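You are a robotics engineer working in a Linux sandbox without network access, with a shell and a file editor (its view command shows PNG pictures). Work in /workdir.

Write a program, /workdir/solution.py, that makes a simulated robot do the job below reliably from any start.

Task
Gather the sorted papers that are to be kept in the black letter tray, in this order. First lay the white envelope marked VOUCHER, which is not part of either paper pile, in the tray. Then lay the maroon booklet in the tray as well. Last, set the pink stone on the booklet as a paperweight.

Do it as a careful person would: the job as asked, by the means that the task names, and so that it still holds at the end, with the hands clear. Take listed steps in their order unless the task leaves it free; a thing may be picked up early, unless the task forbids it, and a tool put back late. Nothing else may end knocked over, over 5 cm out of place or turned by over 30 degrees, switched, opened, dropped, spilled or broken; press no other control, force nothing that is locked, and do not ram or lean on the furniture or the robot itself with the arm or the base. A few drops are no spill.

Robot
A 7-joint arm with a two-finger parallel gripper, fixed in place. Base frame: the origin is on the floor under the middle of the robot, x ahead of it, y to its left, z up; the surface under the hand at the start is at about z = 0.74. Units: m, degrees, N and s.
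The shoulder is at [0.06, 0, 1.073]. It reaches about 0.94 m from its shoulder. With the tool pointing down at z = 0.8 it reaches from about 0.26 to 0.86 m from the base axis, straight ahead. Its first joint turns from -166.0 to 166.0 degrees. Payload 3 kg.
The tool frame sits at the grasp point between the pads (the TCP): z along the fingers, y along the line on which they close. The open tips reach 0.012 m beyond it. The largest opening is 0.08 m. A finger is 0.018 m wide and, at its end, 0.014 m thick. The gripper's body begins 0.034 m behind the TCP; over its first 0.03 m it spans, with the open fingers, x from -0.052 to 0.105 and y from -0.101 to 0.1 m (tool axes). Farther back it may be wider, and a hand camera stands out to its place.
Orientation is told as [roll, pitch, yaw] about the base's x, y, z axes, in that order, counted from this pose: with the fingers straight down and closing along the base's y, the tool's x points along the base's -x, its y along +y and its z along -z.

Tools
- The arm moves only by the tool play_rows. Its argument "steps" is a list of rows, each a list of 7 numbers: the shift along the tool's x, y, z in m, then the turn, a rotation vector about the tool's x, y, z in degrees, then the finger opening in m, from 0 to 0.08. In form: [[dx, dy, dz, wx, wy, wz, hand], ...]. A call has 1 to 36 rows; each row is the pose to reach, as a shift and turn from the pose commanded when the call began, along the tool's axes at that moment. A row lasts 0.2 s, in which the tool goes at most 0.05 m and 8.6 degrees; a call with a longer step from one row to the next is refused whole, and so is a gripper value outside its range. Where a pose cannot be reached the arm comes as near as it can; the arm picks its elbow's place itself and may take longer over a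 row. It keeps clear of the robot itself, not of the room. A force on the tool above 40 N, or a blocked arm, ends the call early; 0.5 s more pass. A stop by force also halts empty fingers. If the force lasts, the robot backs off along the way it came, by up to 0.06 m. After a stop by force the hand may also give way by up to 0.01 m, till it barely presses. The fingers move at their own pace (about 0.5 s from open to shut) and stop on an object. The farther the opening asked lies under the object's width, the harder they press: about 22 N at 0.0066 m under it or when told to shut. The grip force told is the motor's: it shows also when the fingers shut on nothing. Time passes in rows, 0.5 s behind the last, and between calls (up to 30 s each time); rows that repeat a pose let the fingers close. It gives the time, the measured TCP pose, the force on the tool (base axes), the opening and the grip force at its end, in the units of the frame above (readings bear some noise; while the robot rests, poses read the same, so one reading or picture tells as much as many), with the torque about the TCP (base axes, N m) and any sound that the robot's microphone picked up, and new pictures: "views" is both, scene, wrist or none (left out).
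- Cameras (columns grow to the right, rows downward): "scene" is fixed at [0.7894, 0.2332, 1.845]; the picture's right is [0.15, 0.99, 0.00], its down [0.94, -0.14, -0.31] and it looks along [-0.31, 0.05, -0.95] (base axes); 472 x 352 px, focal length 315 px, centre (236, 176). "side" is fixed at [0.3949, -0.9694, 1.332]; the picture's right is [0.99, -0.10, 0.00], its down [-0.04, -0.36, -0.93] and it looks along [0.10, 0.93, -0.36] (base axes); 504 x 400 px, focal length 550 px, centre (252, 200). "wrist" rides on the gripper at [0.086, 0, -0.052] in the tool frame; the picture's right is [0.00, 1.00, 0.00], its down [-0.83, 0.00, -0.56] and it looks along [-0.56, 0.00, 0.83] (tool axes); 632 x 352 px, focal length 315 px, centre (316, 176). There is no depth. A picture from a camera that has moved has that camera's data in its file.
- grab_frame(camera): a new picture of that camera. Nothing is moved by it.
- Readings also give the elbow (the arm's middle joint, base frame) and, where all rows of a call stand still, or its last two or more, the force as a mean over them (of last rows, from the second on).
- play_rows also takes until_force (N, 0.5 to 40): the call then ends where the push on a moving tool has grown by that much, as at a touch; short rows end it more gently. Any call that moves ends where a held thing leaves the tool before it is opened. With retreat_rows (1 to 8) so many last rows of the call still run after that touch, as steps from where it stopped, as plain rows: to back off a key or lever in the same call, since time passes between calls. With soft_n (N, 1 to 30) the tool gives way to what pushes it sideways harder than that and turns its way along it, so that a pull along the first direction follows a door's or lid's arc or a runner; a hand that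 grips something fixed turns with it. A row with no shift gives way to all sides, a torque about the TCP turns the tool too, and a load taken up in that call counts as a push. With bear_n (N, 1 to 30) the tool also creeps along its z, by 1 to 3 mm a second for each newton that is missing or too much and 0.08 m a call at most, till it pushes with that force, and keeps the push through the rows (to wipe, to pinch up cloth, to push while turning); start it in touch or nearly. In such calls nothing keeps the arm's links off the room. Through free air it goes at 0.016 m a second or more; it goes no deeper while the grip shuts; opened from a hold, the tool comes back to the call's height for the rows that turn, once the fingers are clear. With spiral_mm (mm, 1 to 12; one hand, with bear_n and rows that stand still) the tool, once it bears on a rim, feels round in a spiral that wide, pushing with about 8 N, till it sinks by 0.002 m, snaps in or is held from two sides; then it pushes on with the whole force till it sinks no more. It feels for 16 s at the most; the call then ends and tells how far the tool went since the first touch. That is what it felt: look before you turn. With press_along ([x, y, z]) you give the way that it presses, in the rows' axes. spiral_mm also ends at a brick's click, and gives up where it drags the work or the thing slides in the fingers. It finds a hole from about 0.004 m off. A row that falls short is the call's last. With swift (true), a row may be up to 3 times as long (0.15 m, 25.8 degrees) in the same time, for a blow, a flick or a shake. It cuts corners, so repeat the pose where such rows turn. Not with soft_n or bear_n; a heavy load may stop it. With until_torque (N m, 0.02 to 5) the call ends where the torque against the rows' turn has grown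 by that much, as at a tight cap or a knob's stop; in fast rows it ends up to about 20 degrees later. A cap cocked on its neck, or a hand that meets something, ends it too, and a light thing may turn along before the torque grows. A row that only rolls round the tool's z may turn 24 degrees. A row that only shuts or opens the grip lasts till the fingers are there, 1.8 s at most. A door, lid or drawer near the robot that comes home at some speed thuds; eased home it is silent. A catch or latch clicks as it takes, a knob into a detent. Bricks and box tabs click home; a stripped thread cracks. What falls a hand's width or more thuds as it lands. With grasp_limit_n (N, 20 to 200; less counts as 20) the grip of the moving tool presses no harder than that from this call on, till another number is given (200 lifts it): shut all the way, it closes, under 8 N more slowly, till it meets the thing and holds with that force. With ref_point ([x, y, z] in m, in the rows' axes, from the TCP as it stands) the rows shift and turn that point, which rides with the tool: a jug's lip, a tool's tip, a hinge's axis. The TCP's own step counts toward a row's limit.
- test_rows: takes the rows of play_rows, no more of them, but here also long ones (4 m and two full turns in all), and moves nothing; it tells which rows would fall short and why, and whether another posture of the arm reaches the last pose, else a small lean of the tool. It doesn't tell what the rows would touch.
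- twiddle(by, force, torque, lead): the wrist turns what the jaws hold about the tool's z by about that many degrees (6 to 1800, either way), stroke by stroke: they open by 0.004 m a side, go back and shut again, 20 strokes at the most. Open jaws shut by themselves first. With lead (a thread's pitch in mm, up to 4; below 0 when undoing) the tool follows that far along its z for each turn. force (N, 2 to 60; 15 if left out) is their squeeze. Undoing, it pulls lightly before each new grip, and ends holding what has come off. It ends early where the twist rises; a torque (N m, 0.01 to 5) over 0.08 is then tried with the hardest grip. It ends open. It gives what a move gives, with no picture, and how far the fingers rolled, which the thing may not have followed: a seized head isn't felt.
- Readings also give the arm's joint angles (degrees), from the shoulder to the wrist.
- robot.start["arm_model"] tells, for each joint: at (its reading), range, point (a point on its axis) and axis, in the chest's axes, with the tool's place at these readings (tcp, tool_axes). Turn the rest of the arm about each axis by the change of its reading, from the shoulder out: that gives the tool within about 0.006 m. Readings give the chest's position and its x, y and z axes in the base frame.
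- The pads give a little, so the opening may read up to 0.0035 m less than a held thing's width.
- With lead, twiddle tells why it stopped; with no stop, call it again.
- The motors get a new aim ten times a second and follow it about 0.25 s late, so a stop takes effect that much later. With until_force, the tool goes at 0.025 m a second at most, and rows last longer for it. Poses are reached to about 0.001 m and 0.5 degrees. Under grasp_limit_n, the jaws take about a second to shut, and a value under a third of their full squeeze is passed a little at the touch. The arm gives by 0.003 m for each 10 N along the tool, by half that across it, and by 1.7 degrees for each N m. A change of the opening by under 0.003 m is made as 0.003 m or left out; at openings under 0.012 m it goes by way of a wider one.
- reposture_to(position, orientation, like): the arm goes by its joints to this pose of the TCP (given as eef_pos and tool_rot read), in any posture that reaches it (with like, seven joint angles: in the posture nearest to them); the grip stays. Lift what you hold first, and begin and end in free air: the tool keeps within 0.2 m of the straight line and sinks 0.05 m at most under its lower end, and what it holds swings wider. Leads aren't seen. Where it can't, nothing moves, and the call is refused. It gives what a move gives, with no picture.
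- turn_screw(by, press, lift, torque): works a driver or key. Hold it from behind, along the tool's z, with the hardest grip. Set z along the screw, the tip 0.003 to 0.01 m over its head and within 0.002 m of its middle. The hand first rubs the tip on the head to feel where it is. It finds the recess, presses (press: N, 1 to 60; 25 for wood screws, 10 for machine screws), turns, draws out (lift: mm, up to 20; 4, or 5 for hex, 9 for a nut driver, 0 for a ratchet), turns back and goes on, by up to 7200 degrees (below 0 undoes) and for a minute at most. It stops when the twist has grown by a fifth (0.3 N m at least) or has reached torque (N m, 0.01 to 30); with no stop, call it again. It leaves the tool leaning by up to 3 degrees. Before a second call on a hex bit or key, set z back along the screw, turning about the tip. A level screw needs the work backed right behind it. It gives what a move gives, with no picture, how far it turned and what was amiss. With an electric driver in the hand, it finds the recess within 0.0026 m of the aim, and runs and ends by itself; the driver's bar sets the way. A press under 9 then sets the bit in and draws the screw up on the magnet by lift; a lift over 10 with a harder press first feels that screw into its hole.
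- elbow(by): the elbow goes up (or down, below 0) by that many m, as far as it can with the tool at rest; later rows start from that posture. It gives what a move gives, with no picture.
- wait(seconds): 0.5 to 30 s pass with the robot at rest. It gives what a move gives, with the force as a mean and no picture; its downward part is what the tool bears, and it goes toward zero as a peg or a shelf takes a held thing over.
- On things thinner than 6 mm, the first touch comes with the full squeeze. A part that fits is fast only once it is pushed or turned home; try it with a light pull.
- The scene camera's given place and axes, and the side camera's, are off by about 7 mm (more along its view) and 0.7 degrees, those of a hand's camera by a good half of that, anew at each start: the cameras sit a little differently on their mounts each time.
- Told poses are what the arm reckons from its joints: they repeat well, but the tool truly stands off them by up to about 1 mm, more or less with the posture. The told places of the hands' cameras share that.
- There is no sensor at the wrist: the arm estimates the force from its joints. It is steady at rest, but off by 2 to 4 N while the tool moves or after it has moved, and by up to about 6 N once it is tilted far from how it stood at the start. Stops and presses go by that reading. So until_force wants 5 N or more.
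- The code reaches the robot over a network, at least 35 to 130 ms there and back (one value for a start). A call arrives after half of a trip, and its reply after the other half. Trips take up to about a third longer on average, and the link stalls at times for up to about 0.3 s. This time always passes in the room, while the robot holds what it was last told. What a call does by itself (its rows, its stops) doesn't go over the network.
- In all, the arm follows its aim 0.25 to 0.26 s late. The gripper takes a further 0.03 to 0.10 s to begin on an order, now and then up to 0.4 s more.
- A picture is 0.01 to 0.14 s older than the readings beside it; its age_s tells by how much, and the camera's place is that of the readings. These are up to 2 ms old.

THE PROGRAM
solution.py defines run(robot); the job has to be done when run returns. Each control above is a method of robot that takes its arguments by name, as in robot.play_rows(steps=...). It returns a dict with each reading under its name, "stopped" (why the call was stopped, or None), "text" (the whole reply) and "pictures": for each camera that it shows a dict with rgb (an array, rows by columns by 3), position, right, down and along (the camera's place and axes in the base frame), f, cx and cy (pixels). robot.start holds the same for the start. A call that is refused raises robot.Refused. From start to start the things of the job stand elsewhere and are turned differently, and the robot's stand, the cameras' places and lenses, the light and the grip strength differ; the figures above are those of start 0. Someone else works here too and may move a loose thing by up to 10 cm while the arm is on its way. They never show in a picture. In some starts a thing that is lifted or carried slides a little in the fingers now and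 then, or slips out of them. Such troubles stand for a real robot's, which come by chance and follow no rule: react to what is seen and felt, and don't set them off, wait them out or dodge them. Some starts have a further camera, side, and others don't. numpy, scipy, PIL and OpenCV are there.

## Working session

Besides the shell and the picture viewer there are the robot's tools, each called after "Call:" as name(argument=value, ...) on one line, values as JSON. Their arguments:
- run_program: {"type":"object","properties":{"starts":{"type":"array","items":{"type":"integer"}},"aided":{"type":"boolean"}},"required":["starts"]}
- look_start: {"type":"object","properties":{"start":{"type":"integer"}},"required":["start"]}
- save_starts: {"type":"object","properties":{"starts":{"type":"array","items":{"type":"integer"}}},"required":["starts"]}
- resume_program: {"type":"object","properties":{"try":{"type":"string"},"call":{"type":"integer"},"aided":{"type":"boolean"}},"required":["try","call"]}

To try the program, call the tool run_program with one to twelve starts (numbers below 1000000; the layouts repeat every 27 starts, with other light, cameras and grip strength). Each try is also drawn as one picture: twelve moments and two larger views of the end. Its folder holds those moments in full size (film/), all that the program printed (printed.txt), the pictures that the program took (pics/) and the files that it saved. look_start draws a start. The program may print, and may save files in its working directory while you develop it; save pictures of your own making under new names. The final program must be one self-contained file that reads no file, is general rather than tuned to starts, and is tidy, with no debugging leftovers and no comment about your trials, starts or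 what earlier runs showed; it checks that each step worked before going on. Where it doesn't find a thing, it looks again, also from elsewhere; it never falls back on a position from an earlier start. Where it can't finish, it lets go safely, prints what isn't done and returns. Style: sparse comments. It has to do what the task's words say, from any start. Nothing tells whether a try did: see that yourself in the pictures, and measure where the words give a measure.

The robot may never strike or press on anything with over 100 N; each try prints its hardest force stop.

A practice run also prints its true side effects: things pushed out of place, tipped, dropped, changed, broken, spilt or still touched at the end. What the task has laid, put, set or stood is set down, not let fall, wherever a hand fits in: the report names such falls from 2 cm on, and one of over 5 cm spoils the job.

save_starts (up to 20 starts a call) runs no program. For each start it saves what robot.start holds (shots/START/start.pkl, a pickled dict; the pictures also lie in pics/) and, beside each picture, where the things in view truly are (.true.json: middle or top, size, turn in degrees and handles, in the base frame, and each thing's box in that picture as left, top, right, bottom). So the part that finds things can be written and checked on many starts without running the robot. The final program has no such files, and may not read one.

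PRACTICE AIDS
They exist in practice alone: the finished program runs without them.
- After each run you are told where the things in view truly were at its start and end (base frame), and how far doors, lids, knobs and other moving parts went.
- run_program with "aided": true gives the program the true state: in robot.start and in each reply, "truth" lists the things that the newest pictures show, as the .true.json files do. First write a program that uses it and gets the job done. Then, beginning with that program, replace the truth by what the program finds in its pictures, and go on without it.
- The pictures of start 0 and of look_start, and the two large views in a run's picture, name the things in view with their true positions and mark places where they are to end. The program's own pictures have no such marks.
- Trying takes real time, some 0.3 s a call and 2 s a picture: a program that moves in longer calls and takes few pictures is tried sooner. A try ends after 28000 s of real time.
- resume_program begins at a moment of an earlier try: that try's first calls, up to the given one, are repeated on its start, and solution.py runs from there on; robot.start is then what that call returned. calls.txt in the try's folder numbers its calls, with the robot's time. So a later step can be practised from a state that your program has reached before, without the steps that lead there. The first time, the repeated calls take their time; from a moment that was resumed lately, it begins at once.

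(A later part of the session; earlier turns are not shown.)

```bash
cd /workdir && sed -n 420,800p solution.py
```

```text
    for reach in (0.014, 0.007, 0.004):
        ends = corners(*spot, paper.length * scale, paper.width * scale)
        points = (ends + steps * (np.roll(ends, -1, 0) - ends)).reshape(-1, 2)
        outward = np.tile(unit(spot.angle + np.array([90, 180, 270, 0])), (24, 1))
        found, drop = view.edges(view.shows(paper), points, outward, z, reach)
        strong = drop > 0.22
        if strong.sum() < 12:
            return None
        x = optimize.least_squares(lambda x: np.r_[misfit(x, found[strong]), 0.02 * (x[3] - 1)],
                                   [*spot.centre, np.radians(spot.angle), 1.0], loss='soft_l1', f_scale=0.001).x
        spot, scale = Spot(x[:2], np.degrees(x[2])), np.clip(x[3], 0.93, 1.07)
    good = strong & (np.abs(misfit(np.r_[x[:3], scale], found)) < 0.003)
    sides = good.reshape(24, 4).mean(0)
    sure = sides[1::2].min() > 0.25 and sides[::2].max() > 0.6 and sides.mean() > 0.58
    return Sighting(spot, sure, sides.mean(), view.project(lift(found[good], z)))


def fit_mount(pairs, paper, z):
    """The wrist camera's error on its mount, from views of one paper; None if they disagree."""
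    def misfit(x):
        spot, out = Spot(x[6:8], np.degrees(x[8])), []
        for view, sighting in pairs:
            view.seat(x[:6])
            out.append(beyond(view.ground(sighting.pixels, z), spot, paper.length + x[9], paper.width + x[10]))
        return np.r_[np.concatenate(out), x[:3] * 0.6, x[3:6] * 0.5, x[9:] * 1.5]

    first = pairs[0][1].spot
    fit = optimize.least_squares(misfit, np.r_[np.zeros(6), first.centre, np.radians(first.angle), 0, 0])
    return fit.x[:6] if np.percentile(np.abs(fit.fun), 80) < 0.0018 and norm(fit.x[:3]) < 0.018 else None


def tray_faces(spot):
    """The tray's floor and walls; the spot's angle points to the open front."""
    a, b, c, d = corners(*spot, TRAY_LENGTH, TRAY_WIDTH)
    wall = np.array([a + 0.12 * (d - a), a, b, c, d, d + 0.12 * (a - d)])
    low, high = lift(wall, DESK_Z), lift(wall, DESK_Z + TRAY_HEIGHT)
    return np.array([low[1:5]] + [[low[i], low[i + 1], high[i + 1], high[i]] for i in range(5)])


def fit_tray(view, desk, guesses):
    """Shifts the tray's silhouette onto the black in a picture. Gives the spot and how well it fits."""
    on_desk = desk.inset(view.ground(view.pixels, DESK_Z)) > 0
    weight = (view.clear * (view.black * (1 + on_desk) - 1) * (1 - view.maroon)).astype(np.float32)

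    def cover(x):
        mask = np.zeros(weight.shape, np.uint8)
        for face in view.project(tray_faces(Spot(x[:2], 300 * x[2]))):
            cv2.fillConvexPoly(mask, np.clip(face * 16, -1e6, 1e6).astype(np.int32), 1, shift=4)
        return mask

    def descend(x, size):
        options = dict(initial_simplex=x + size * np.eye(4, 3), xatol=0.0004, fatol=50)
        return optimize.minimize(lambda x: -np.vdot(weight, cover(x)), x, method='Nelder-Mead', options=options)

    starts = [np.r_[spot.centre, spot.angle / 300] for spot in guesses]
    best = min((descend(descend(x, 0.03).x, 0.008) for x in starts), key=lambda fit: fit.fun)
    inside = (cover(best.x) > 0) & view.clear
    return Spot(best.x[:2], 300 * best.x[2]), (view.black + view.maroon)[inside].sum() / max(inside.sum(), 1)


def see_stone(view, desk, z):
    """The corners of the stone's silhouette in pixels, or None. z is about its height."""
    u, v = np.moveaxis(desk.uv(view.ground(view.pixels, z)), -1, 0)
    on_desk = (desk.inset(view.ground(view.pixels, DESK_Z)) > 0) & (u > desk.end - DESK_LENGTH) & (v < DESK_DEPTH)
    blush, scale = view.red + view.blue, view.f / (view.position[2] - z)
    brush = cv2.getStructuringElement(cv2.MORPH_ELLIPSE, (2 * int(max(0.004 * scale, 1)) + 1,) * 2)

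    def solid(mask):
        mask = ndimage.median_filter(mask & on_desk & view.clear, 3)
        mask |= ndimage.binary_fill_holes(mask) & (view.red < 0.3) & (view.light > 0.5)
        return cv2.morphologyEx(mask.astype(np.uint8), cv2.MORPH_OPEN, brush)

    pink = (view.red > 0.1) & (view.red < 0.5) & (blush > 0.03) & (view.light > 0.25)
    away = ndimage.distance_transform_edt(solid(pink) == 0) / scale
    near = (away > 0) & (away < 0.03)
    if near.any():
        # Faces that mirror the light keep only a faint blush.
        faint = (blush > np.median(blush[near]) + 0.035) & (view.red > np.median(view.red[near]) + 0.015)
        pink |= near & faint & (view.light > 0.85) & (view.red < 0.3)
    best = 0, None
    for contour in cv2.findContours(solid(pink), cv2.RETR_EXTERNAL, cv2.CHAIN_APPROX_SIMPLE)[0]:
        hull = cv2.convexHull(contour)[:, 0]
        if len(hull) < 4 or cv2.contourArea(contour) < 0.6 * cv2.contourArea(hull):
            continue
        area = cv2.contourArea(view.ground(hull, z).astype(np.float32)) * -view.rays(hull.mean(0))[2]
        if 0.3 < area / STONE_AREA < 2.2 and area > best[0]:
            best = area, hull
    return best[1]


def tangents(view, hull):
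    """Planes through the camera that touch a silhouette where it is not cut off, as normals and offsets."""
    if hull is None:
        return []
    ways = unit(np.arange(0, 360, 10))
    reach = (hull - view.middle) @ ways.T
    column, row = hull[reach.argmax(0)].T
    whole = ndimage.binary_erosion(view.clear, iterations=6)[row, column]
    normals = (lift(ways, -reach.max(0) / view.f) @ view.axes)[whole]
    normals /= norm(normals)[:, None]
    return np.c_[normals, normals @ view.position]


def fit_stone(planes):
    """The pose in which the stone's shape touches the planes best, and by how much it misses them."""
    normals, offsets = planes[:, :3], planes[:, 3]
    random = np.random.default_rng(0)
    turns = Rotation.from_quat(random.normal(size=(6000, 4)))
    for spread in (0.15, 0.08, 0.04, 0.02, 0.01, 0):
        room = offsets - (normals @ turns.as_matrix() @ STONE_SHAPE.T).max(2)
        centres = room @ np.linalg.pinv(normals).T
        miss = np.abs(room - centres @ normals.T).mean(1)
        best = np.argsort(miss)[:40]
        turns = Rotation.from_rotvec(random.normal(0, spread, (800, 3))) * turns[np.tile(best, 20)]
    axes = turns[0].as_matrix()
    if tilt(axes) < 15:
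        axes = Rotation.from_euler('z', heading(axes[:, 0]), degrees=True).as_matrix()
    return Stone(centres[best[0]], axes), miss[best[0]]


class Scout:
    """Finds the desk and the things on it, moving the hand's camera as needed."""

    def __init__(self, robot, arm):
        self.robot, self.arm = robot, arm
        self.mount = np.zeros(6)
        self.tint = self.desk = self.tray = self.stone = None
        self.spots = {}
        self.last_check = np.zeros(2), 0.0

    def wrist(self):
        views = []
        while len(views) < 4 and not (views and views[-1].blown.mean() < 0.03):
            views.append(View(self.robot.grab_frame(camera='wrist')['pictures']['wrist'], self.arm.width))
        view = min(views, key=lambda view: view.blown.mean())
        view.seat(self.mount)
        if self.tint is not None:
            view.balance(self.tint, self.tray)
        return view

    def scene(self):
        view = View(self.robot.grab_frame(camera='scene')['pictures']['scene'])
        if self.desk:
            view.balance(desk_tint(view, self.desk), self.tray)
        return view

    def look_at(self, xy, z=LOOK_Z, yaw=None):
        """A wrist picture from above with the point near its middle."""
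        arm, desk = self.arm, self.desk
        yaw = arm.bearing(xy) if yaw is None else yaw
        for pitch in (0, 10, 20, 30):
            camera = axes_of(pose([0, 0], 0, 0, pitch=pitch)) @ CAMERA
            at = xy - (camera[0] + (z + camera[2] - DESK_Z) * np.tan(np.radians(30 - pitch))) * unit(yaw)
            if norm(at - arm.shoulder) > 0.34:
                break
        at = arm.shoulder + np.clip(norm(at - arm.shoulder), 0.34, 0.68) * unit(arm.bearing(at))
        at = desk.at(np.minimum(desk.uv(at), [desk.end - 0.04, np.inf]))
        arm.travel(pose(at, z, yaw, pitch=pitch), None if arm.holding else OPEN)
        return self.wrist()

    def leads(self, last_seen, spot_in):
        """Places worth a close look: where a thing was last seen, then whatever wider views suggest."""
        if last_seen is not None:
            yield last_seen
            yield from spot_in(self.look_at(last_seen, HIGH_Z))
        yield from spot_in(self.scene())
        for v, z in ((0.17, HIGH_Z), (0.45, HIGH_Z), (0.15, LOOK_Z)):
            for u in np.arange(0.15, DESK_LENGTH, 0.22):
                yield from spot_in(self.look_at(self.desk.at([self.desk.end - u, v]), z))
            yield from spot_in(self.scene())

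    def survey(self):
        arm, views = self.arm, []
        for bearing in (15, -20, 50):
            arm.travel(pose(arm.shoulder + 0.42 * unit(bearing), HIGH_Z, bearing - 80), OPEN)
            views += [self.wrist(), self.scene()]
            rough = guess_desk(views, arm.shoulder)
            if rough:
                arm.travel(pose(rough.at([0.36, 0.15]), HIGH_Z, rough.yaw))
                along_edge = self.wrist()
                self.desk = measure_desk(along_edge, rough, arm.shoulder)
            if self.desk:
                break
        else:
            raise GiveUp("the desk's edge was not found")
        arm.desk = self.desk
        self.tint = desk_tint(along_edge, self.desk)
        self.calibrate()
        along_edge.seat(self.mount)
        along_edge.balance(self.tint, None)
        arm.desk = self.desk = measure_desk(along_edge, self.desk, arm.shoulder) or self.desk
        self.find_tray()
        seen = self.paper(along_edge, ENVELOPE)
        if seen:
            self.spots[ENVELOPE] = seen.spot

    def calibrate(self):
        """Looks at the booklet from several sides to learn how the camera sits on the hand."""
        for _ in range(3):
            centre = self.find(BOOKLET).centre
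            views = []
            for twist, height, aside in ((-50, 0.19, 0.0), (10, 0.3, 0.12), (70, 0.25, -0.1), (140, 0.19, 0.0)):
                yaw = self.arm.bearing(centre) + twist
                views.append(self.look_at(centre + aside * unit(yaw + 90), DESK_Z + height, yaw))
            pairs = [(view, seen) for view in views for seen in [self.paper(view, BOOKLET)] if seen and seen.sure]
            mount = fit_mount(pairs, BOOKLET, DESK_Z + BOOKLET.thick / 2) if len(pairs) > 2 else None
            if mount is not None:
                self.mount = mount
                return

    def in_tray(self, points, slack=0.0):
        return self.tray is not None and beyond(points, self.tray, TRAY_LENGTH, TRAY_WIDTH).max() < slack

    def paper(self, view, paper):
        """The best sighting of a paper in a view, or None."""
        sightings = []
        for spot in rectangles(view, view.shows(paper), self.desk, DESK_Z, paper.length, paper.width, 3):
            seen = fit_paper(view, paper, spot, DESK_Z + paper.thick + TRAY_FLOOR * self.in_tray(spot.centre))
            if seen and seen.support > 0.3 and self.desk.in_front(seen.spot.centre):
                sightings.append(seen)
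        return max(sightings, key=lambda seen: (seen.sure, seen.support), default=None)

    def find(self, paper, partly_hidden=False):
        def spot_in(view):
            seen = self.paper(view, paper)
            return [seen.spot.centre] if seen else []

        for xy in self.leads(self.spots[paper].centre if paper in self.spots else None, spot_in):
            for attempt in range(4):
                u, v = self.desk.uv(xy)
                if attempt == 0 and v < 0.06 and u > 0.3:
                    view = self.look_at(self.desk.at([u, 0.07]), yaw=self.desk.yaw)
                else:
                    view = self.look_at(xy, yaw=self.arm.bearing(xy) + (0, 0, 70, 140)[attempt])
                seen = self.paper(view, paper)
                if seen is None:
                    break
                if (seen.sure or partly_hidden) and norm(seen.spot.centre - xy) < 0.08:
                    self.spots[paper] = seen.spot
                    return seen.spot
                xy = seen.spot.centre
        raise GiveUp(f'the {paper.name} was not found')

    def still_there(self, paper):
        """False if the hand's camera shows that a paper has left its spot."""
        view, spot = self.wrist(), self.spots[paper]
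        points = np.concatenate([corners(*spot, k * paper.length, j * paper.width)
                                 for k in (0.2, 0.5, 0.85) for j in (0.25, 0.75)])
        likeness = np.maximum(view.shows(paper), view.blown & (paper is ENVELOPE))
        missing = (view.sample(likeness, points, DESK_Z + paper.thick) < 0.3).mean()
        # If it was found again where it seemed to be missing, that much is only sheen.
        at, sheen = self.last_check
        self.last_check = spot.centre, missing
        return missing < 0.12 + sheen * (norm(spot.centre - at) < 0.012)

    def find_tray(self):
        def spot_in(view):
            black = view.black * (self.desk.inset(view.ground(view.pixels, DESK_Z)) > 0)
            spots = rectangles(view, black, self.desk, DESK_Z + 0.02, TRAY_LENGTH, TRAY_WIDTH, 2)
            return [spot.centre for spot in spots if self.desk.in_front(spot.centre)][:1]

        for xy in self.leads(self.tray and self.tray.centre, spot_in):
            for _ in range(3):
                view = self.look_at(xy, DESK_Z + 0.40)
                spot, share = fit_tray(view, self.desk, [Spot(xy, angle) for angle in range(0, 360, 45)])
                if share < 0.65 or not self.desk.in_front(spot.centre):
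                    break
                if norm(spot.centre - xy) < 0.05:
                    self.tray = spot
                    return spot
                xy = spot.centre
        raise GiveUp('the tray was not found')

    def look_down_on(self, centre, yaw, side, back):
        at = centre[:2] + back * unit(yaw) + side * unit(yaw + 90)
        self.arm.travel(pose(at, max(centre[2] + 0.13, HOVER_Z + 0.04), yaw, pitch=32), OPEN)
        return self.wrist()

    def find_stone(self):
        def spot_in(view):
            hull = see_stone(view, self.desk, DESK_Z + 0.05)
            return [] if hull is None else [view.ground(hull.mean(0), DESK_Z + 0.05)]

        for xy in self.leads(self.stone and self.stone.centre[:2], spot_in):
            aim, bearing = lift(xy, DESK_Z + 0.05), self.arm.bearing(xy)
            yaw = bearing + 165 if norm(xy - self.arm.shoulder) > 0.58 else min(bearing + 30, self.desk.yaw + 90)
            for attempt, (side, back) in enumerate(((0.06, 0.06), (0.04, 0.08), (0.06, 0.09), (0.03, 0.04))):
                views = [self.look_down_on(aim, yaw, way * side, back) for way in (1, -1)]
                tolerance = 0.0012 + 0.0003 * attempt
                stone = self.stone_in(views, aim[2], tolerance)
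                if stone and tilt(stone.axes) > 1:
                    # Seen from above, several ways up look alike.
                    stone = self.stone_in(views + [self.look_at(stone.centre[:2])], aim[2], tolerance) or stone
                if stone:
                    self.stone = stone
                    return stone
                glimpses = spot_in(views[1]) or spot_in(views[0])
                if not glimpses:
                    break
                aim[:2] = glimpses[0]
        raise GiveUp('the stone was not found')

    def stone_in(self, views, z, tolerance):
        """The stone's pose from its silhouettes in all the views; None if they don't bear one out."""
        planes = [tangents(view, see_stone(view, self.desk, z)) for view in views]
        if min(map(len, planes)) <= 24:
            return None
        stone, miss = fit_stone(np.vstack(planes))
        if miss > tolerance or not -0.015 < foot(stone) - DESK_Z < 0.09:
            return None
        return Stone(stone.centre + [0, 0, max(DESK_Z - foot(stone), 0)], stone.axes)

    def stone_still_there(self):
        view, stone = self.wrist(), self.stone
        planes = tangents(view, see_stone(view, self.desk, stone.centre[2]))
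        if len(planes) < 12:
            return False
        reach = (planes[:, :3] @ (stone.centre + STONE_SHAPE @ stone.axes.T).T).max(1)
        return np.median(np.abs(reach - planes[:, 3])) < 0.0035


class Planner:
    """Finds slides that bring a paper to the front edge, square to it and touching nothing."""

    MARGIN = 0.008

    def __init__(self, arm, desk, tray):
        self.arm, self.desk = arm, desk
        self.tray = corners(tray.centre, tray.angle, TRAY_LENGTH, TRAY_WIDTH)
        beyond_end = corners(desk.at([desk.end + 0.26, 0.2]), desk.yaw, 0.4, 1.0)
        back_of_desk = corners(desk.at([0.0, 0.60]), desk.yaw, 2.0, 0.4)
        self.tall, self.flat = [self.tray, beyond_end], [self.tray, back_of_desk]
        u, v = np.meshgrid(np.arange(desk.end - 0.08, -0.45, -0.02), np.arange(0.085, 0.29, 0.02))
        places = desk.at(np.c_[u.ravel(), v.ravel()])
        distance = norm(places - arm.shoulder)
        self.places = places[(distance > 0.33) & (distance < 0.75)]

    def clearance(self, paper, centres, angles, others):
        shape = outline(paper, centres, angles)
        return np.min([gap(shape, other) for other in self.flat + others], axis=0)

    def slide_clearance(self, paper, starts, goals, angle, others):
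        """Least clearance on straight slides; a paper that starts close to something may leave it."""
        starts, goals = np.broadcast_arrays(starts, goals)
        path = starts + np.linspace(0, 1, 14).reshape((-1,) + (1,) * starts.ndim) * (goals - starts)
        shape = outline(paper, path, angle)
        gaps = np.array([gap(shape, other) for other in self.flat + others])
        leaving = (gaps[:, :1] < self.MARGIN) & (gaps > gaps[:, :1] - 0.001)
        gaps[:, :-1] = np.where(leaving, np.maximum(gaps, self.MARGIN), gaps)[:, :-1]
        return gaps.min(axis=(0, 1))

    def route(self, paper, spot, others):
        """The place to turn at, the turn, and the goal at the edge; None if there is no way."""
        desk = self.desk
        skew = wrap(spot.angle - desk.yaw, 180)
        square = abs(skew) < SQUARE
        us = np.arange(desk.end - 0.125, 0.39, -0.015)
        if square and 0.38 < desk.uv(spot.centre)[0] < desk.end - 0.11:
            us = np.r_[us, desk.uv(spot.centre)[0]]
        goals = desk.at(np.c_[us, np.full(len(us), paper.width / 2 - paper.overhang)])
        places = np.vstack([spot.centre, self.places])
        first = self.slide_clearance(paper, spot.centre, places, spot.angle, others)
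        first[0] = 1.0
        last = self.slide_clearance(paper, places[:, None], goals[None], desk.yaw + skew * square, others)
        length = norm(places - spot.centre)[:, None] + norm(places[:, None] - goals)
        length += np.abs(us - 0.5) + 0.12 * (np.arange(len(places)) > 0)[:, None]
        best = None
        for turn in [0.0] if square else [-skew, -skew + np.copysign(180, skew)]:
            room = np.minimum(first[:, None], last)
            if turn:
                angles = spot.angle + np.linspace(0, turn, 16)[:, None]
                turning = self.clearance(paper, places[None], angles, others).min(0) - WIGGLE
                hand = np.min([gap(corners(places, a, 0.22, 0.11), self.tray) for a in angles[::3, 0]], axis=0)
                turning = np.minimum(turning, hand - WIGGLE)
                if desk.inset(spot.centre) < 0.07 or not self.press(spot, spot.centre, True):
                    turning[0] = -1
                room = np.minimum(room, turning[:, None])
            cost = length + 0.003 * abs(turn) + 8 * np.maximum(0.03 - room, 0)
            cost[room < self.MARGIN] = np.inf
            i, j = np.unravel_index(cost.argmin(), cost.shape)
            if np.isfinite(cost[i, j]) and (best is None or cost[i, j] < best[0]):
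```

```bash
cd /workdir && sed -n 800,1197p solution.py
```

```text
            if np.isfinite(cost[i, j]) and (best is None or cost[i, j] < best[0]):
                best = cost[i, j], (places[i] if i else None), turn, goals[j]
        return best and best[1:]

    def parking(self, paper, spot, other, other_spot):
        """A place for the other paper that opens a route for this one."""
        fixed = [outline(paper, *spot)]
        room = self.slide_clearance(other, other_spot.centre, self.places, other_spot.angle, fixed)
        final = self.clearance(other, self.places, other_spot.angle, fixed)
        places = self.places[(room >= self.MARGIN) & (final > 0.02)]
        for place in sorted(places, key=lambda p: p @ self.desk.axes[0] - p @ self.desk.axes[1])[:40]:
            if self.route(paper, spot, [outline(other, place, other_spot.angle)]):
                return place
        return None

    def bare_place(self):
        """An open place on the desk, well within reach."""
        places = self.places[self.desk.uv(self.places)[:, 0] > 0.2]
        room = np.minimum(gap(corners(places, 0.0, 0.01, 0.01), self.tray) - 0.06, self.desk.inset(places))
        return places[np.argmax(np.minimum(room, 0.18) - np.abs(norm(places - self.arm.shoulder) - 0.52) / 2)]

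    def hand_room(self, xy, yaw):
        body, camera = corners(xy, yaw, 0.09, 0.204), corners(xy - 0.07 * unit(yaw), yaw, 0.08, 0.06)
        return min(gap(part, thing) for part in (body, camera) for thing in self.tall)

    def press(self, spot, goal, turning=False, turn=0.0):
        """Where and how to set the fingertips on a paper for a slide to the goal."""
        along, across = unit(spot.angle), unit(spot.angle + 90)
        bearing = self.arm.bearing(spot.centre)
        yaws = bearing + 45 + wrap(spot.angle + 90 - bearing - 45, 180) + np.array([-180, 0, 180])
        options = [(0.01, 0, 0, yaw, 0.0, OPEN) for yaw in yaws]
        if not turning:
            options += [(abs(b) + 2 * abs(a) + 0.01 * (pitch == 0), a, b, yaw, pitch, OPEN) for yaw in yaws
                        for a in (0, -0.02, 0.02) for b in (0, -0.012, 0.012, -0.024, 0.024) for pitch in (LEAN, 0.0)]
            options += [(0.2 + abs(a) + abs(b) + pitch / 500, a, b, bearing + twist, pitch, 0.0)
                        for a in (0, -0.035, 0.035, -0.065, 0.065) for b in (0, -0.025, 0.025)
                        for twist, pitch in [(t, 0.0) for t in range(-60, 180, 30)] + [(165, 20.0), (165, 35.0)]]
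        best = None
        for cost, a, b, yaw, pitch, grip in options:
            if best and cost > best[0]:
                continue
            at = spot.centre + a * along + b * across
            ends = [(at, yaw), (at + goal - spot.centre, yaw + turn)]
            if not all(self.arm.reaches(pose(xy, z, y, pitch=pitch)) for xy, y in ends for z in (DESK_Z, HOVER_Z)):
                continue
            tips = [xy + s * (grip / 2 + 0.007) * unit(y + 90) for xy, y in ends for s in (-1, 1)]
            if self.desk.inset(tips).min() < 0.018 or min(self.hand_room(*end) for end in ends) < 0.004:
                continue
            cost += abs(yaw - self.arm.pose[5]) / 1e5 + max(0, 25 - min(self.arm.yaw_room(*end) for end in ends)) / 1e3
            if best is None or cost < best[0]:
                best = cost, Press(at, yaw, pitch, grip)


class Settling:
    """Rates each way up in which the stone may be let go, by how near to upright it then comes to rest."""

    STEP = 3

    def __init__(self):
        slope, way = np.meshgrid(np.arange(0, 181, self.STEP), np.arange(0, 360, self.STEP), indexing='ij')
        up = lift(unit(way) * unit(slope)[..., 1:], unit(slope)[..., 0])
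        high = -(up @ STONE_SHAPE.T).min(-1)
        for _ in range(300):
            up += 0.4 * STONE_SHAPE[(up @ STONE_SHAPE.T).argmin(-1)]
            up /= norm(up)[..., None]
        rest = np.degrees(np.arccos(up[..., 2].clip(-1, 1))).round(-1)
        sink = high + (up @ STONE_SHAPE.T).min(-1)
        # Standing tall or with far to sink, it would roll on, unless it lands on its flat base.
        rolling = 2000 * np.maximum(sink - 0.002, 0) + 1000 * np.maximum(high - 0.033, 0)
        self.table = ndimage.maximum_filter(rest / 8 + rolling * (rest > 0), 3, mode=('nearest', 'wrap'))

    def cost(self, axes):
        cell = np.round(np.array([tilt(axes), heading(axes[..., 2, :].T).T]) / self.STEP).astype(int)
        return tilt(axes) / 6 + self.table[cell[0], cell[1]]


class StonePlanner:
    """Chooses a grip on the stone and a way to set it down that leaves it as upright as it can."""

    ATTITUDES = np.array([pose([0, 0], 0, 0, roll, pitch) for roll in range(-25, 26, 5) for pitch in range(-20, 41, 5)])
    SETTLING = Settling()
    # Boxes round the open fingers, the body and the camera: x from, x to, half the y span, front z.
    HAND = np.array([[-0.01, 0.01, 0.055, TIP], [-0.052, 0.052, 0.101, PALM], [0.0, 0.105, 0.05, PALM]])

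    def __init__(self, arm, tray):
        self.arm = arm
        rim = tray_faces(tray)[1:, 2:]
        rim = np.linspace(rim[:, 0], rim[:, 1], 50).reshape(-1, 3)
        self.walls = np.vstack([rim, rim - [0, 0, TRAY_HEIGHT / 2]])

    def floor_room(self, axes):
        """How far the hand's lowest point lies above the tool point."""
        x0, x1, half, front = self.HAND.T
        x, y, z = axes[..., 2, :].T[..., None]
        return (np.minimum(x0 * x, x1 * x) - half * np.abs(y) + front * z).min(-1)

    def strain(self, p):
        """How awkward a pose is for the arm and among the tray's walls; infinite if it can't be taken."""
        x0, x1, half, front = self.HAND.T
        x, y, z = ((self.walls - p[:3]) @ axes_of(p)).T[..., None]
        room = np.max([x0 - x, x - x1, np.abs(y) - half, z - front], axis=0).min()
        arm = self.arm
        above = np.r_[arm.backed(0.08, p)[:2], HOVER_Z, p[3:]]
        if room < 0.003 or not arm.reaches(p) or arm.yaw_room(p[:2], p[5]) < 10 or norm(arm.wrist(above)) > 0.7:
            return np.inf
        return 30 * max(0.02 - room, 0) + max((5 - arm.bend(p)) / 15, 5 * (norm(arm.wrist(p)) - 0.66), 0)

    def grips(self, stone):
        """Poses that take the stone as deep as the palm allows, and how far its bulges lie off the pads."""
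        yaws = self.arm.bearing(stone.centre[:2]) + np.arange(-95, 186, 3)
        poses = (self.ATTITUDES[:, None] + yaws[:, None] * np.eye(6)[5]).reshape(-1, 6)
        axes = axes_of(poses)
        x, y, z = np.moveaxis(STONE_SHAPE @ stone.axes.T @ axes, -1, 0)
        depth = np.minimum(z.min(1) - PALM - 0.002, 0.002)
        poses[:, :3] = stone.centre + axes[..., 1] * (y.max(1) + y.min(1))[:, None] / 2 + axes[..., 2] * depth[:, None]
        width = np.ptp(y, axis=1)
        touching = special.softmax([y / 0.002, -y / 0.002], -1)
        off = np.hypot((touching * x).sum(-1), (touching * z).sum(-1) - depth).sum(0)
        fit = (width < 0.072) & (poses[:, 2] + self.floor_room(axes) > foot(stone) + 0.002)
        return poses[fit], (off / 0.04 + width / 0.01)[fit]

    def plan(self, stone, target, shunned):
        """The hand's poses to take the stone and to set it on the target point, or None."""
        picks, weakness = self.grips(stone)
        held = np.swapaxes(axes_of(picks), 1, 2) @ stone.axes
        offsets = ((stone.centre - picks[:, :3])[:, None] @ axes_of(picks))[:, 0]
        hands = axes_of(self.ATTITUDES)
        ends = hands @ held[:, None]
        stands = -(ends[..., 2, :] @ STONE_SHAPE.T).min(-1)
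        heights = stands - offsets @ hands[:, 2].T
        roll, pitch = picks[:, 3:5].T
        care = 1 + 20 * norm(target - stone.centre) * (tilt(stone.axes) > 1)
        cost = care * weakness + np.abs(roll) / 50 + np.maximum(pitch, -3 * pitch) / 100
        cost += sum(norm(picks[:, 3:] - pick[3:]) < 12 for pick in shunned) / 2
        cost = cost[:, None] + self.SETTLING.cost(ends)
        cost[heights + self.floor_room(hands) < 0.002] = np.inf
        best = np.inf, None
        for i in np.argsort(cost.min(1)):
            pick_cost = self.strain(picks[i]) if cost[i].min() < best[0] else np.inf
            for j in np.argsort(cost[i])[:5]:
                for change in range(-270, 271, 10) if pick_cost + cost[i, j] < best[0] else ():
                    put = pose([0, 0], 0, picks[i, 5] + change, *self.ATTITUDES[j, 3:5])
                    put[:3] = lift(target[:2] - axes_of(put)[:2] @ offsets[i], target[2] + heights[i, j])
                    total = pick_cost + cost[i, j] + abs(change) / 400 + self.strain(put)
                    if total < best[0]:
                        best = total, (picks[i], put)
        return best[1]

    def way_out(self, stone, target):
        """The direction away from the tray's walls if they are near, else toward the target."""
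        away = stone.centre[:2] - self.walls[:, :2]
        if norm(away).min() > 0.08:
            return unit(heading(target - stone.centre))
        return unit(heading((away / norm(away)[:, None] ** 5).sum(0)))


class Job:
    def __init__(self, robot):
        self.arm = Arm(robot)
        self.scout = Scout(robot, self.arm)
        self.failed_approaches = []
        self.todo = ['the envelope is not in the tray', 'the booklet is not in the tray',
                     'the stone is not on the booklet']

    def do(self):
        self.scout.survey()
        for paper in (ENVELOPE, BOOKLET):
            self.file(paper)
            self.todo.pop(0)
        self.weigh_down()
        self.todo.pop(0)
        self.arm.move(self.arm.raised(HIGH_Z))

    def file(self, paper):
        scout, desk = self.scout, self.scout.desk
        other = BOOKLET if paper is ENVELOPE else ENVELOPE
        for attempt in range(1, 41):
            if attempt % 6 == 0:
                scout.find_tray()
                if paper is ENVELOPE:
                    scout.find(other)
            spot = scout.find(paper)
            if scout.in_tray(outline(paper, *spot)):
                return
            if self.graspable(paper, spot):
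                depth = self.take(paper, spot)
                if depth:
                    self.deliver(paper, depth)
                continue
            planner = Planner(self.arm, desk, scout.tray)
            others = [outline(other, *scout.spots[other])] if paper is ENVELOPE else []
            route = planner.route(paper, spot, others)
            if route:
                place, turn, goal = route
                if place is not None:
                    self.stroke(planner, paper, place)
                elif turn:
                    self.stroke(planner, paper, spot.centre, turn)
                else:
                    short = 0.008 if norm(goal - spot.centre) > 0.04 else 0.0
                    self.stroke(planner, paper, goal + short * desk.axes[1])
                continue
            place = planner.parking(paper, spot, other, scout.find(other)) if others else None
            if place is None:
                raise GiveUp(f'there is no free way to slide the {paper.name} to the edge')
            self.stroke(planner, other, place)
            scout.find(other)
        raise GiveUp(f'the {paper.name} could not be moved')

    def stroke(self, planner, paper, goal, turn=0.0):
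        """Presses the fingertips on a paper and drags it to the goal, or turns it in place."""
        arm, scout = self.arm, self.scout
        spot = scout.spots[paper]
        twist = np.clip(turn * (2.0 if paper is ENVELOPE else 1.07), -60, 60)
        press = planner.press(spot, goal, bool(turn), twist)
        if press is None:
            raise GiveUp(f'the {paper.name} is out of reach')
        if not arm.travel(pose(press.at, HOVER_Z, press.yaw, pitch=press.pitch), press.grip):
            return
        if not scout.still_there(paper):
            return
        top = DESK_Z + paper.thick + TIP
        arm.move(arm.raised(top + 0.014))
        arm.feel(arm.raised(top - 0.004), 0.0025, 0.008)
        bear = dict(bear_n=14, press_along=(axes_of(arm.pose).T @ [0, 0, -1]).tolist())
        arm.play([arm.pose] * 4, **bear)
        start = arm.pose
        if turn:
            # A paper only turns with the fingers while it slides; along the arm's reach they may jam.
            rows = 6 * int(np.ceil(abs(twist) / 11))
            yaws = start[5] + twist * np.arange(1, rows + 1) / rows
            sway = WIGGLE * np.outer(np.sin(np.arange(1, rows + 1) * np.pi / 3), unit(arm.bearing(start[:2]) + 90))
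            arm.play([np.r_[start[:2] + s, start[2:5], yaw] for s, yaw in zip(sway, yaws)], **bear)
        else:
            arm.move(start + np.r_[goal - spot.centre, 0, 0, 0, 0], step=0.012, **bear)
        scout.spots[paper] = Spot(spot.centre + arm.pose[:2] - start[:2], spot.angle)
        arm.move(arm.raised(start[2] + 0.01), arm.raised(HOVER_Z))

    def overhang(self, paper, spot):
        return paper.width / 2 - self.scout.desk.uv(spot.centre)[1]

    def graspable(self, paper, spot):
        desk = self.scout.desk
        return (abs(wrap(spot.angle - desk.yaw, 180)) < SQUARE
                and self.overhang(paper, spot) > paper.overhang - 0.005
                and 0.35 < desk.uv(spot.centre)[0] < desk.end - 0.09)

    def take(self, paper, spot):
        """Pinches the overhanging side with a level hand and lifts. Gives the grip's depth, or None."""
        arm, scout = self.arm, self.scout
        yaw = scout.desk.yaw + wrap(spot.angle - scout.desk.yaw, 180)
        inward = unit(yaw + 90)
        depth = min(self.overhang(paper, spot) - TIP - 0.007, 0.018)
        at = spot.centre - (paper.width / 2 - depth) * inward
        before = at - 0.06 * inward
        z = DESK_Z + paper.thick / 2 + 0.0005
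        if not arm.move(pose(before, z + 0.16, yaw, 45), grip=0.04) or not scout.still_there(paper):
            return None
        if not arm.move(pose(before, z + 0.06, yaw, 90), pose(before, z, yaw, 90)):
            return None
        arm.feel(pose(at, z, yaw, 90), 0.01, 0.003, 8)
        depth -= (at - arm.pose[:2]) @ inward
        arm.play([arm.pose] * 2, grip=0.0)
        if not arm.holding:
            arm.play([arm.pose] * 2, grip=0.04)
            arm.move(pose(before, z, yaw, 90), pose(before, z + 0.16, yaw, 45), step=0.02)
            return None
        arm.move(pose(at, z + 0.02, yaw, 90), pose(at + 0.02 * inward, z + 0.09, yaw, 45),
                 pose(at + 0.13 * inward, z + 0.10, yaw, 45), step=0.02, spin=5)
        scout.spots[paper] = Spot(arm.pose[:2], spot.angle)
        return depth if arm.holding else None

    def deliver(self, paper, depth):
        """Lays the held paper in the tray, or back on the desk if something is in the way."""
        arm, scout = self.arm, self.scout
        home, home_yaw = arm.pose[:2] - 0.06 * unit(arm.pose[5] + 90), arm.pose[5]
        arm.move(arm.raised(LOOK_Z), step=0.03)
        tray = scout.find_tray()
        yaw = scout.desk.yaw + 135 + wrap(tray.angle - 90 - scout.desk.yaw - 135, 180)
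        floor = DESK_Z + TRAY_FLOOR + (ENVELOPE.thick if paper is BOOKLET else 0)
        if not self.lay(paper, depth, tray.centre - 0.005 * unit(yaw + 90), yaw, floor) and arm.holding:
            self.lay(paper, depth, home, home_yaw, DESK_Z)
        if arm.holding:
            raise GiveUp(f'the {paper.name} could not be laid down')

    def lay(self, paper, depth, near_edge, yaw, floor):
        """Stands the far edge on the floor and lets the near edge down on the lower finger."""
        arm, spots = self.arm, self.scout.spots
        ahead, lean = unit(yaw + 90), np.sqrt(0.5)
        reach = paper.width - depth
        at = near_edge + (paper.width - reach * lean) * ahead
        z = floor + 0.002 + reach * lean
        way = arm.raised(max(arm.pose[2], LOOK_Z)), pose(at, LOOK_Z, yaw, 45), pose(at, CARRY_Z, yaw, 45)
        arrived = arm.move(*way, step=0.03, spin=6) and arm.holding and arm.feel(pose(at, z, yaw, 45), 0.01, 0.015)
        spots[paper] = Spot(arm.pose[:2], arm.pose[5])
        if not arrived:
            return False
        for grip in (0.02, 0.05, OPEN):
            arm.play([arm.pose] * 2, grip=grip)
        at = near_edge + ((OPEN / 2 - TIP) * lean + 0.004) * ahead
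        z = floor + 0.007 + (TIP + OPEN / 2 + 0.014) * lean
        arm.feel(pose(at, z, yaw, 45), 0.005, 0.004, 8)
        at = at - 0.016 * ahead
        arm.feel(pose(at, z, yaw, 45), 0.004, 0.004, 8)
        arm.move(pose(at, CARRY_Z, yaw, 45))
        spots[paper] = Spot(near_edge + paper.width / 2 * ahead, yaw)
        return True

    def weigh_down(self):
        """Sets the stone on the booklet. If it has fallen over, it is first stood up on the bare desk."""
        scout, placed = self.scout, False
        for attempt in range(40):
            stone = scout.find_stone()
            hides_edge = -0.03 <= self.off_booklet(stone) < 0.05
            booklet = scout.find(BOOKLET, hides_edge)
            if not scout.in_tray(outline(BOOKLET, *booklet), 0.01):
                raise GiveUp('the booklet has left the tray')
            ready = tilt(stone.axes) < 1 or attempt > 34
            if placed and ready and self.off_booklet(stone) < -0.03:
                return
            if ready:
                target = lift(booklet.centre, DESK_Z + TRAY_FLOOR + ENVELOPE.thick + BOOKLET.thick)
            else:
                target = lift(Planner(self.arm, scout.desk, scout.tray).bare_place(), DESK_Z)
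            placed = self.move_stone(stone, target) and ready
            scout.find_tray()
        raise GiveUp('the stone could not be set on the booklet')

    def off_booklet(self, stone):
        return beyond(stone.centre[:2], self.scout.spots[BOOKLET], BOOKLET.length, BOOKLET.width)

    def move_stone(self, stone, target):
        arm, scout = self.arm, self.scout
        planner = StonePlanner(arm, scout.tray)
        plan = planner.plan(stone, target, self.failed_approaches)
        if plan is None:
            self.drag_stone(stone, planner.way_out(stone, target))
            return False
        pick, put = plan
        self.failed_approaches.append(pick)
        if not arm.travel(arm.backed(0.08, pick), OPEN) or not scout.stone_still_there():
            return False
        arm.move(arm.backed(0.05, pick), step=0.02)
        if not arm.feel(pick, 0.005, 0.008):
            arm.move(arm.backed(0.08, pick), step=0.02)
            if scout.stone_still_there():
                self.drag_stone(stone, planner.way_out(stone, target))
            return False
        self.failed_approaches.clear()
        if arm.stopped:
            arm.move(arm.backed(0.001))
        arm.play([arm.pose] * 2, grip=0.0)
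        placed = arm.width > 0.04 and self.carry_stone(put)
        if not placed and arm.width > 0.04:
            self.carry_stone(pick)
        scout.stone = Stone(arm.pose[:3], stone.axes)
        arm.play([arm.pose] * 3, grip=OPEN)
        arm.move(arm.backed(0.07), step=0.015)
        return placed

    def carry_stone(self, goal):
        """Brings the held stone down by touch at a pose. False if it was lost or something is in the way."""
        arm = self.arm
        z = max(arm.pose[2], goal[2]) + 0.025
        if norm(goal[:2] - arm.pose[:2]) > 0.05 or self.scout.in_tray(goal[:2]):
            z = max(z, DESK_Z + TRAY_HEIGHT + 0.055)
        return (arm.move(arm.raised(z), step=0.015)
                and arm.move(np.r_[goal[:2], z, goal[3:]], step=0.025, spin=6)
                and arm.feel(goal - [0, 0, 0.01, 0, 0, 0], 0.008, 0.03) and arm.width > 0.04)

    def drag_stone(self, stone, way):
        """Draws a stone that lies too close to something into the open, with the fingertips on its top."""
        arm = self.arm
        xy = stone.centre[:2]
        top = stone.centre[2] + (STONE_SHAPE @ stone.axes[2]).max() + TIP
        yaw = arm.bearing(xy) + 45 + wrap(heading(way) - arm.bearing(xy) - 45, 180)
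        if arm.travel(pose(xy, top + 0.03, yaw), 0.0):
            arm.feel(arm.raised(top - 0.02), 0.0025, 0.025)
            arm.play([arm.pose] * 4, bear_n=8)
            arm.move(arm.pose + np.r_[0.03 * way, 0, 0, 0, 0], step=0.005, bear_n=8)
            arm.move(arm.raised(top + 0.03), step=0.015)

    def let_go(self):
        arm = self.arm
        if arm.holding:
            arm.move(arm.raised(DESK_Z + 0.02), step=0.01, until_force=6)
        arm.play([arm.pose] * 3, grip=OPEN)
        arm.move(arm.raised(max(arm.pose[2], LOOK_Z)), step=0.02)


def run(robot):
    job = Job(robot)
    try:
        job.do()
    except (GiveUp, robot.Refused) as reason:
        job.let_go()
        print(f'Not done ({reason}):', '; '.join(job.todo))
```

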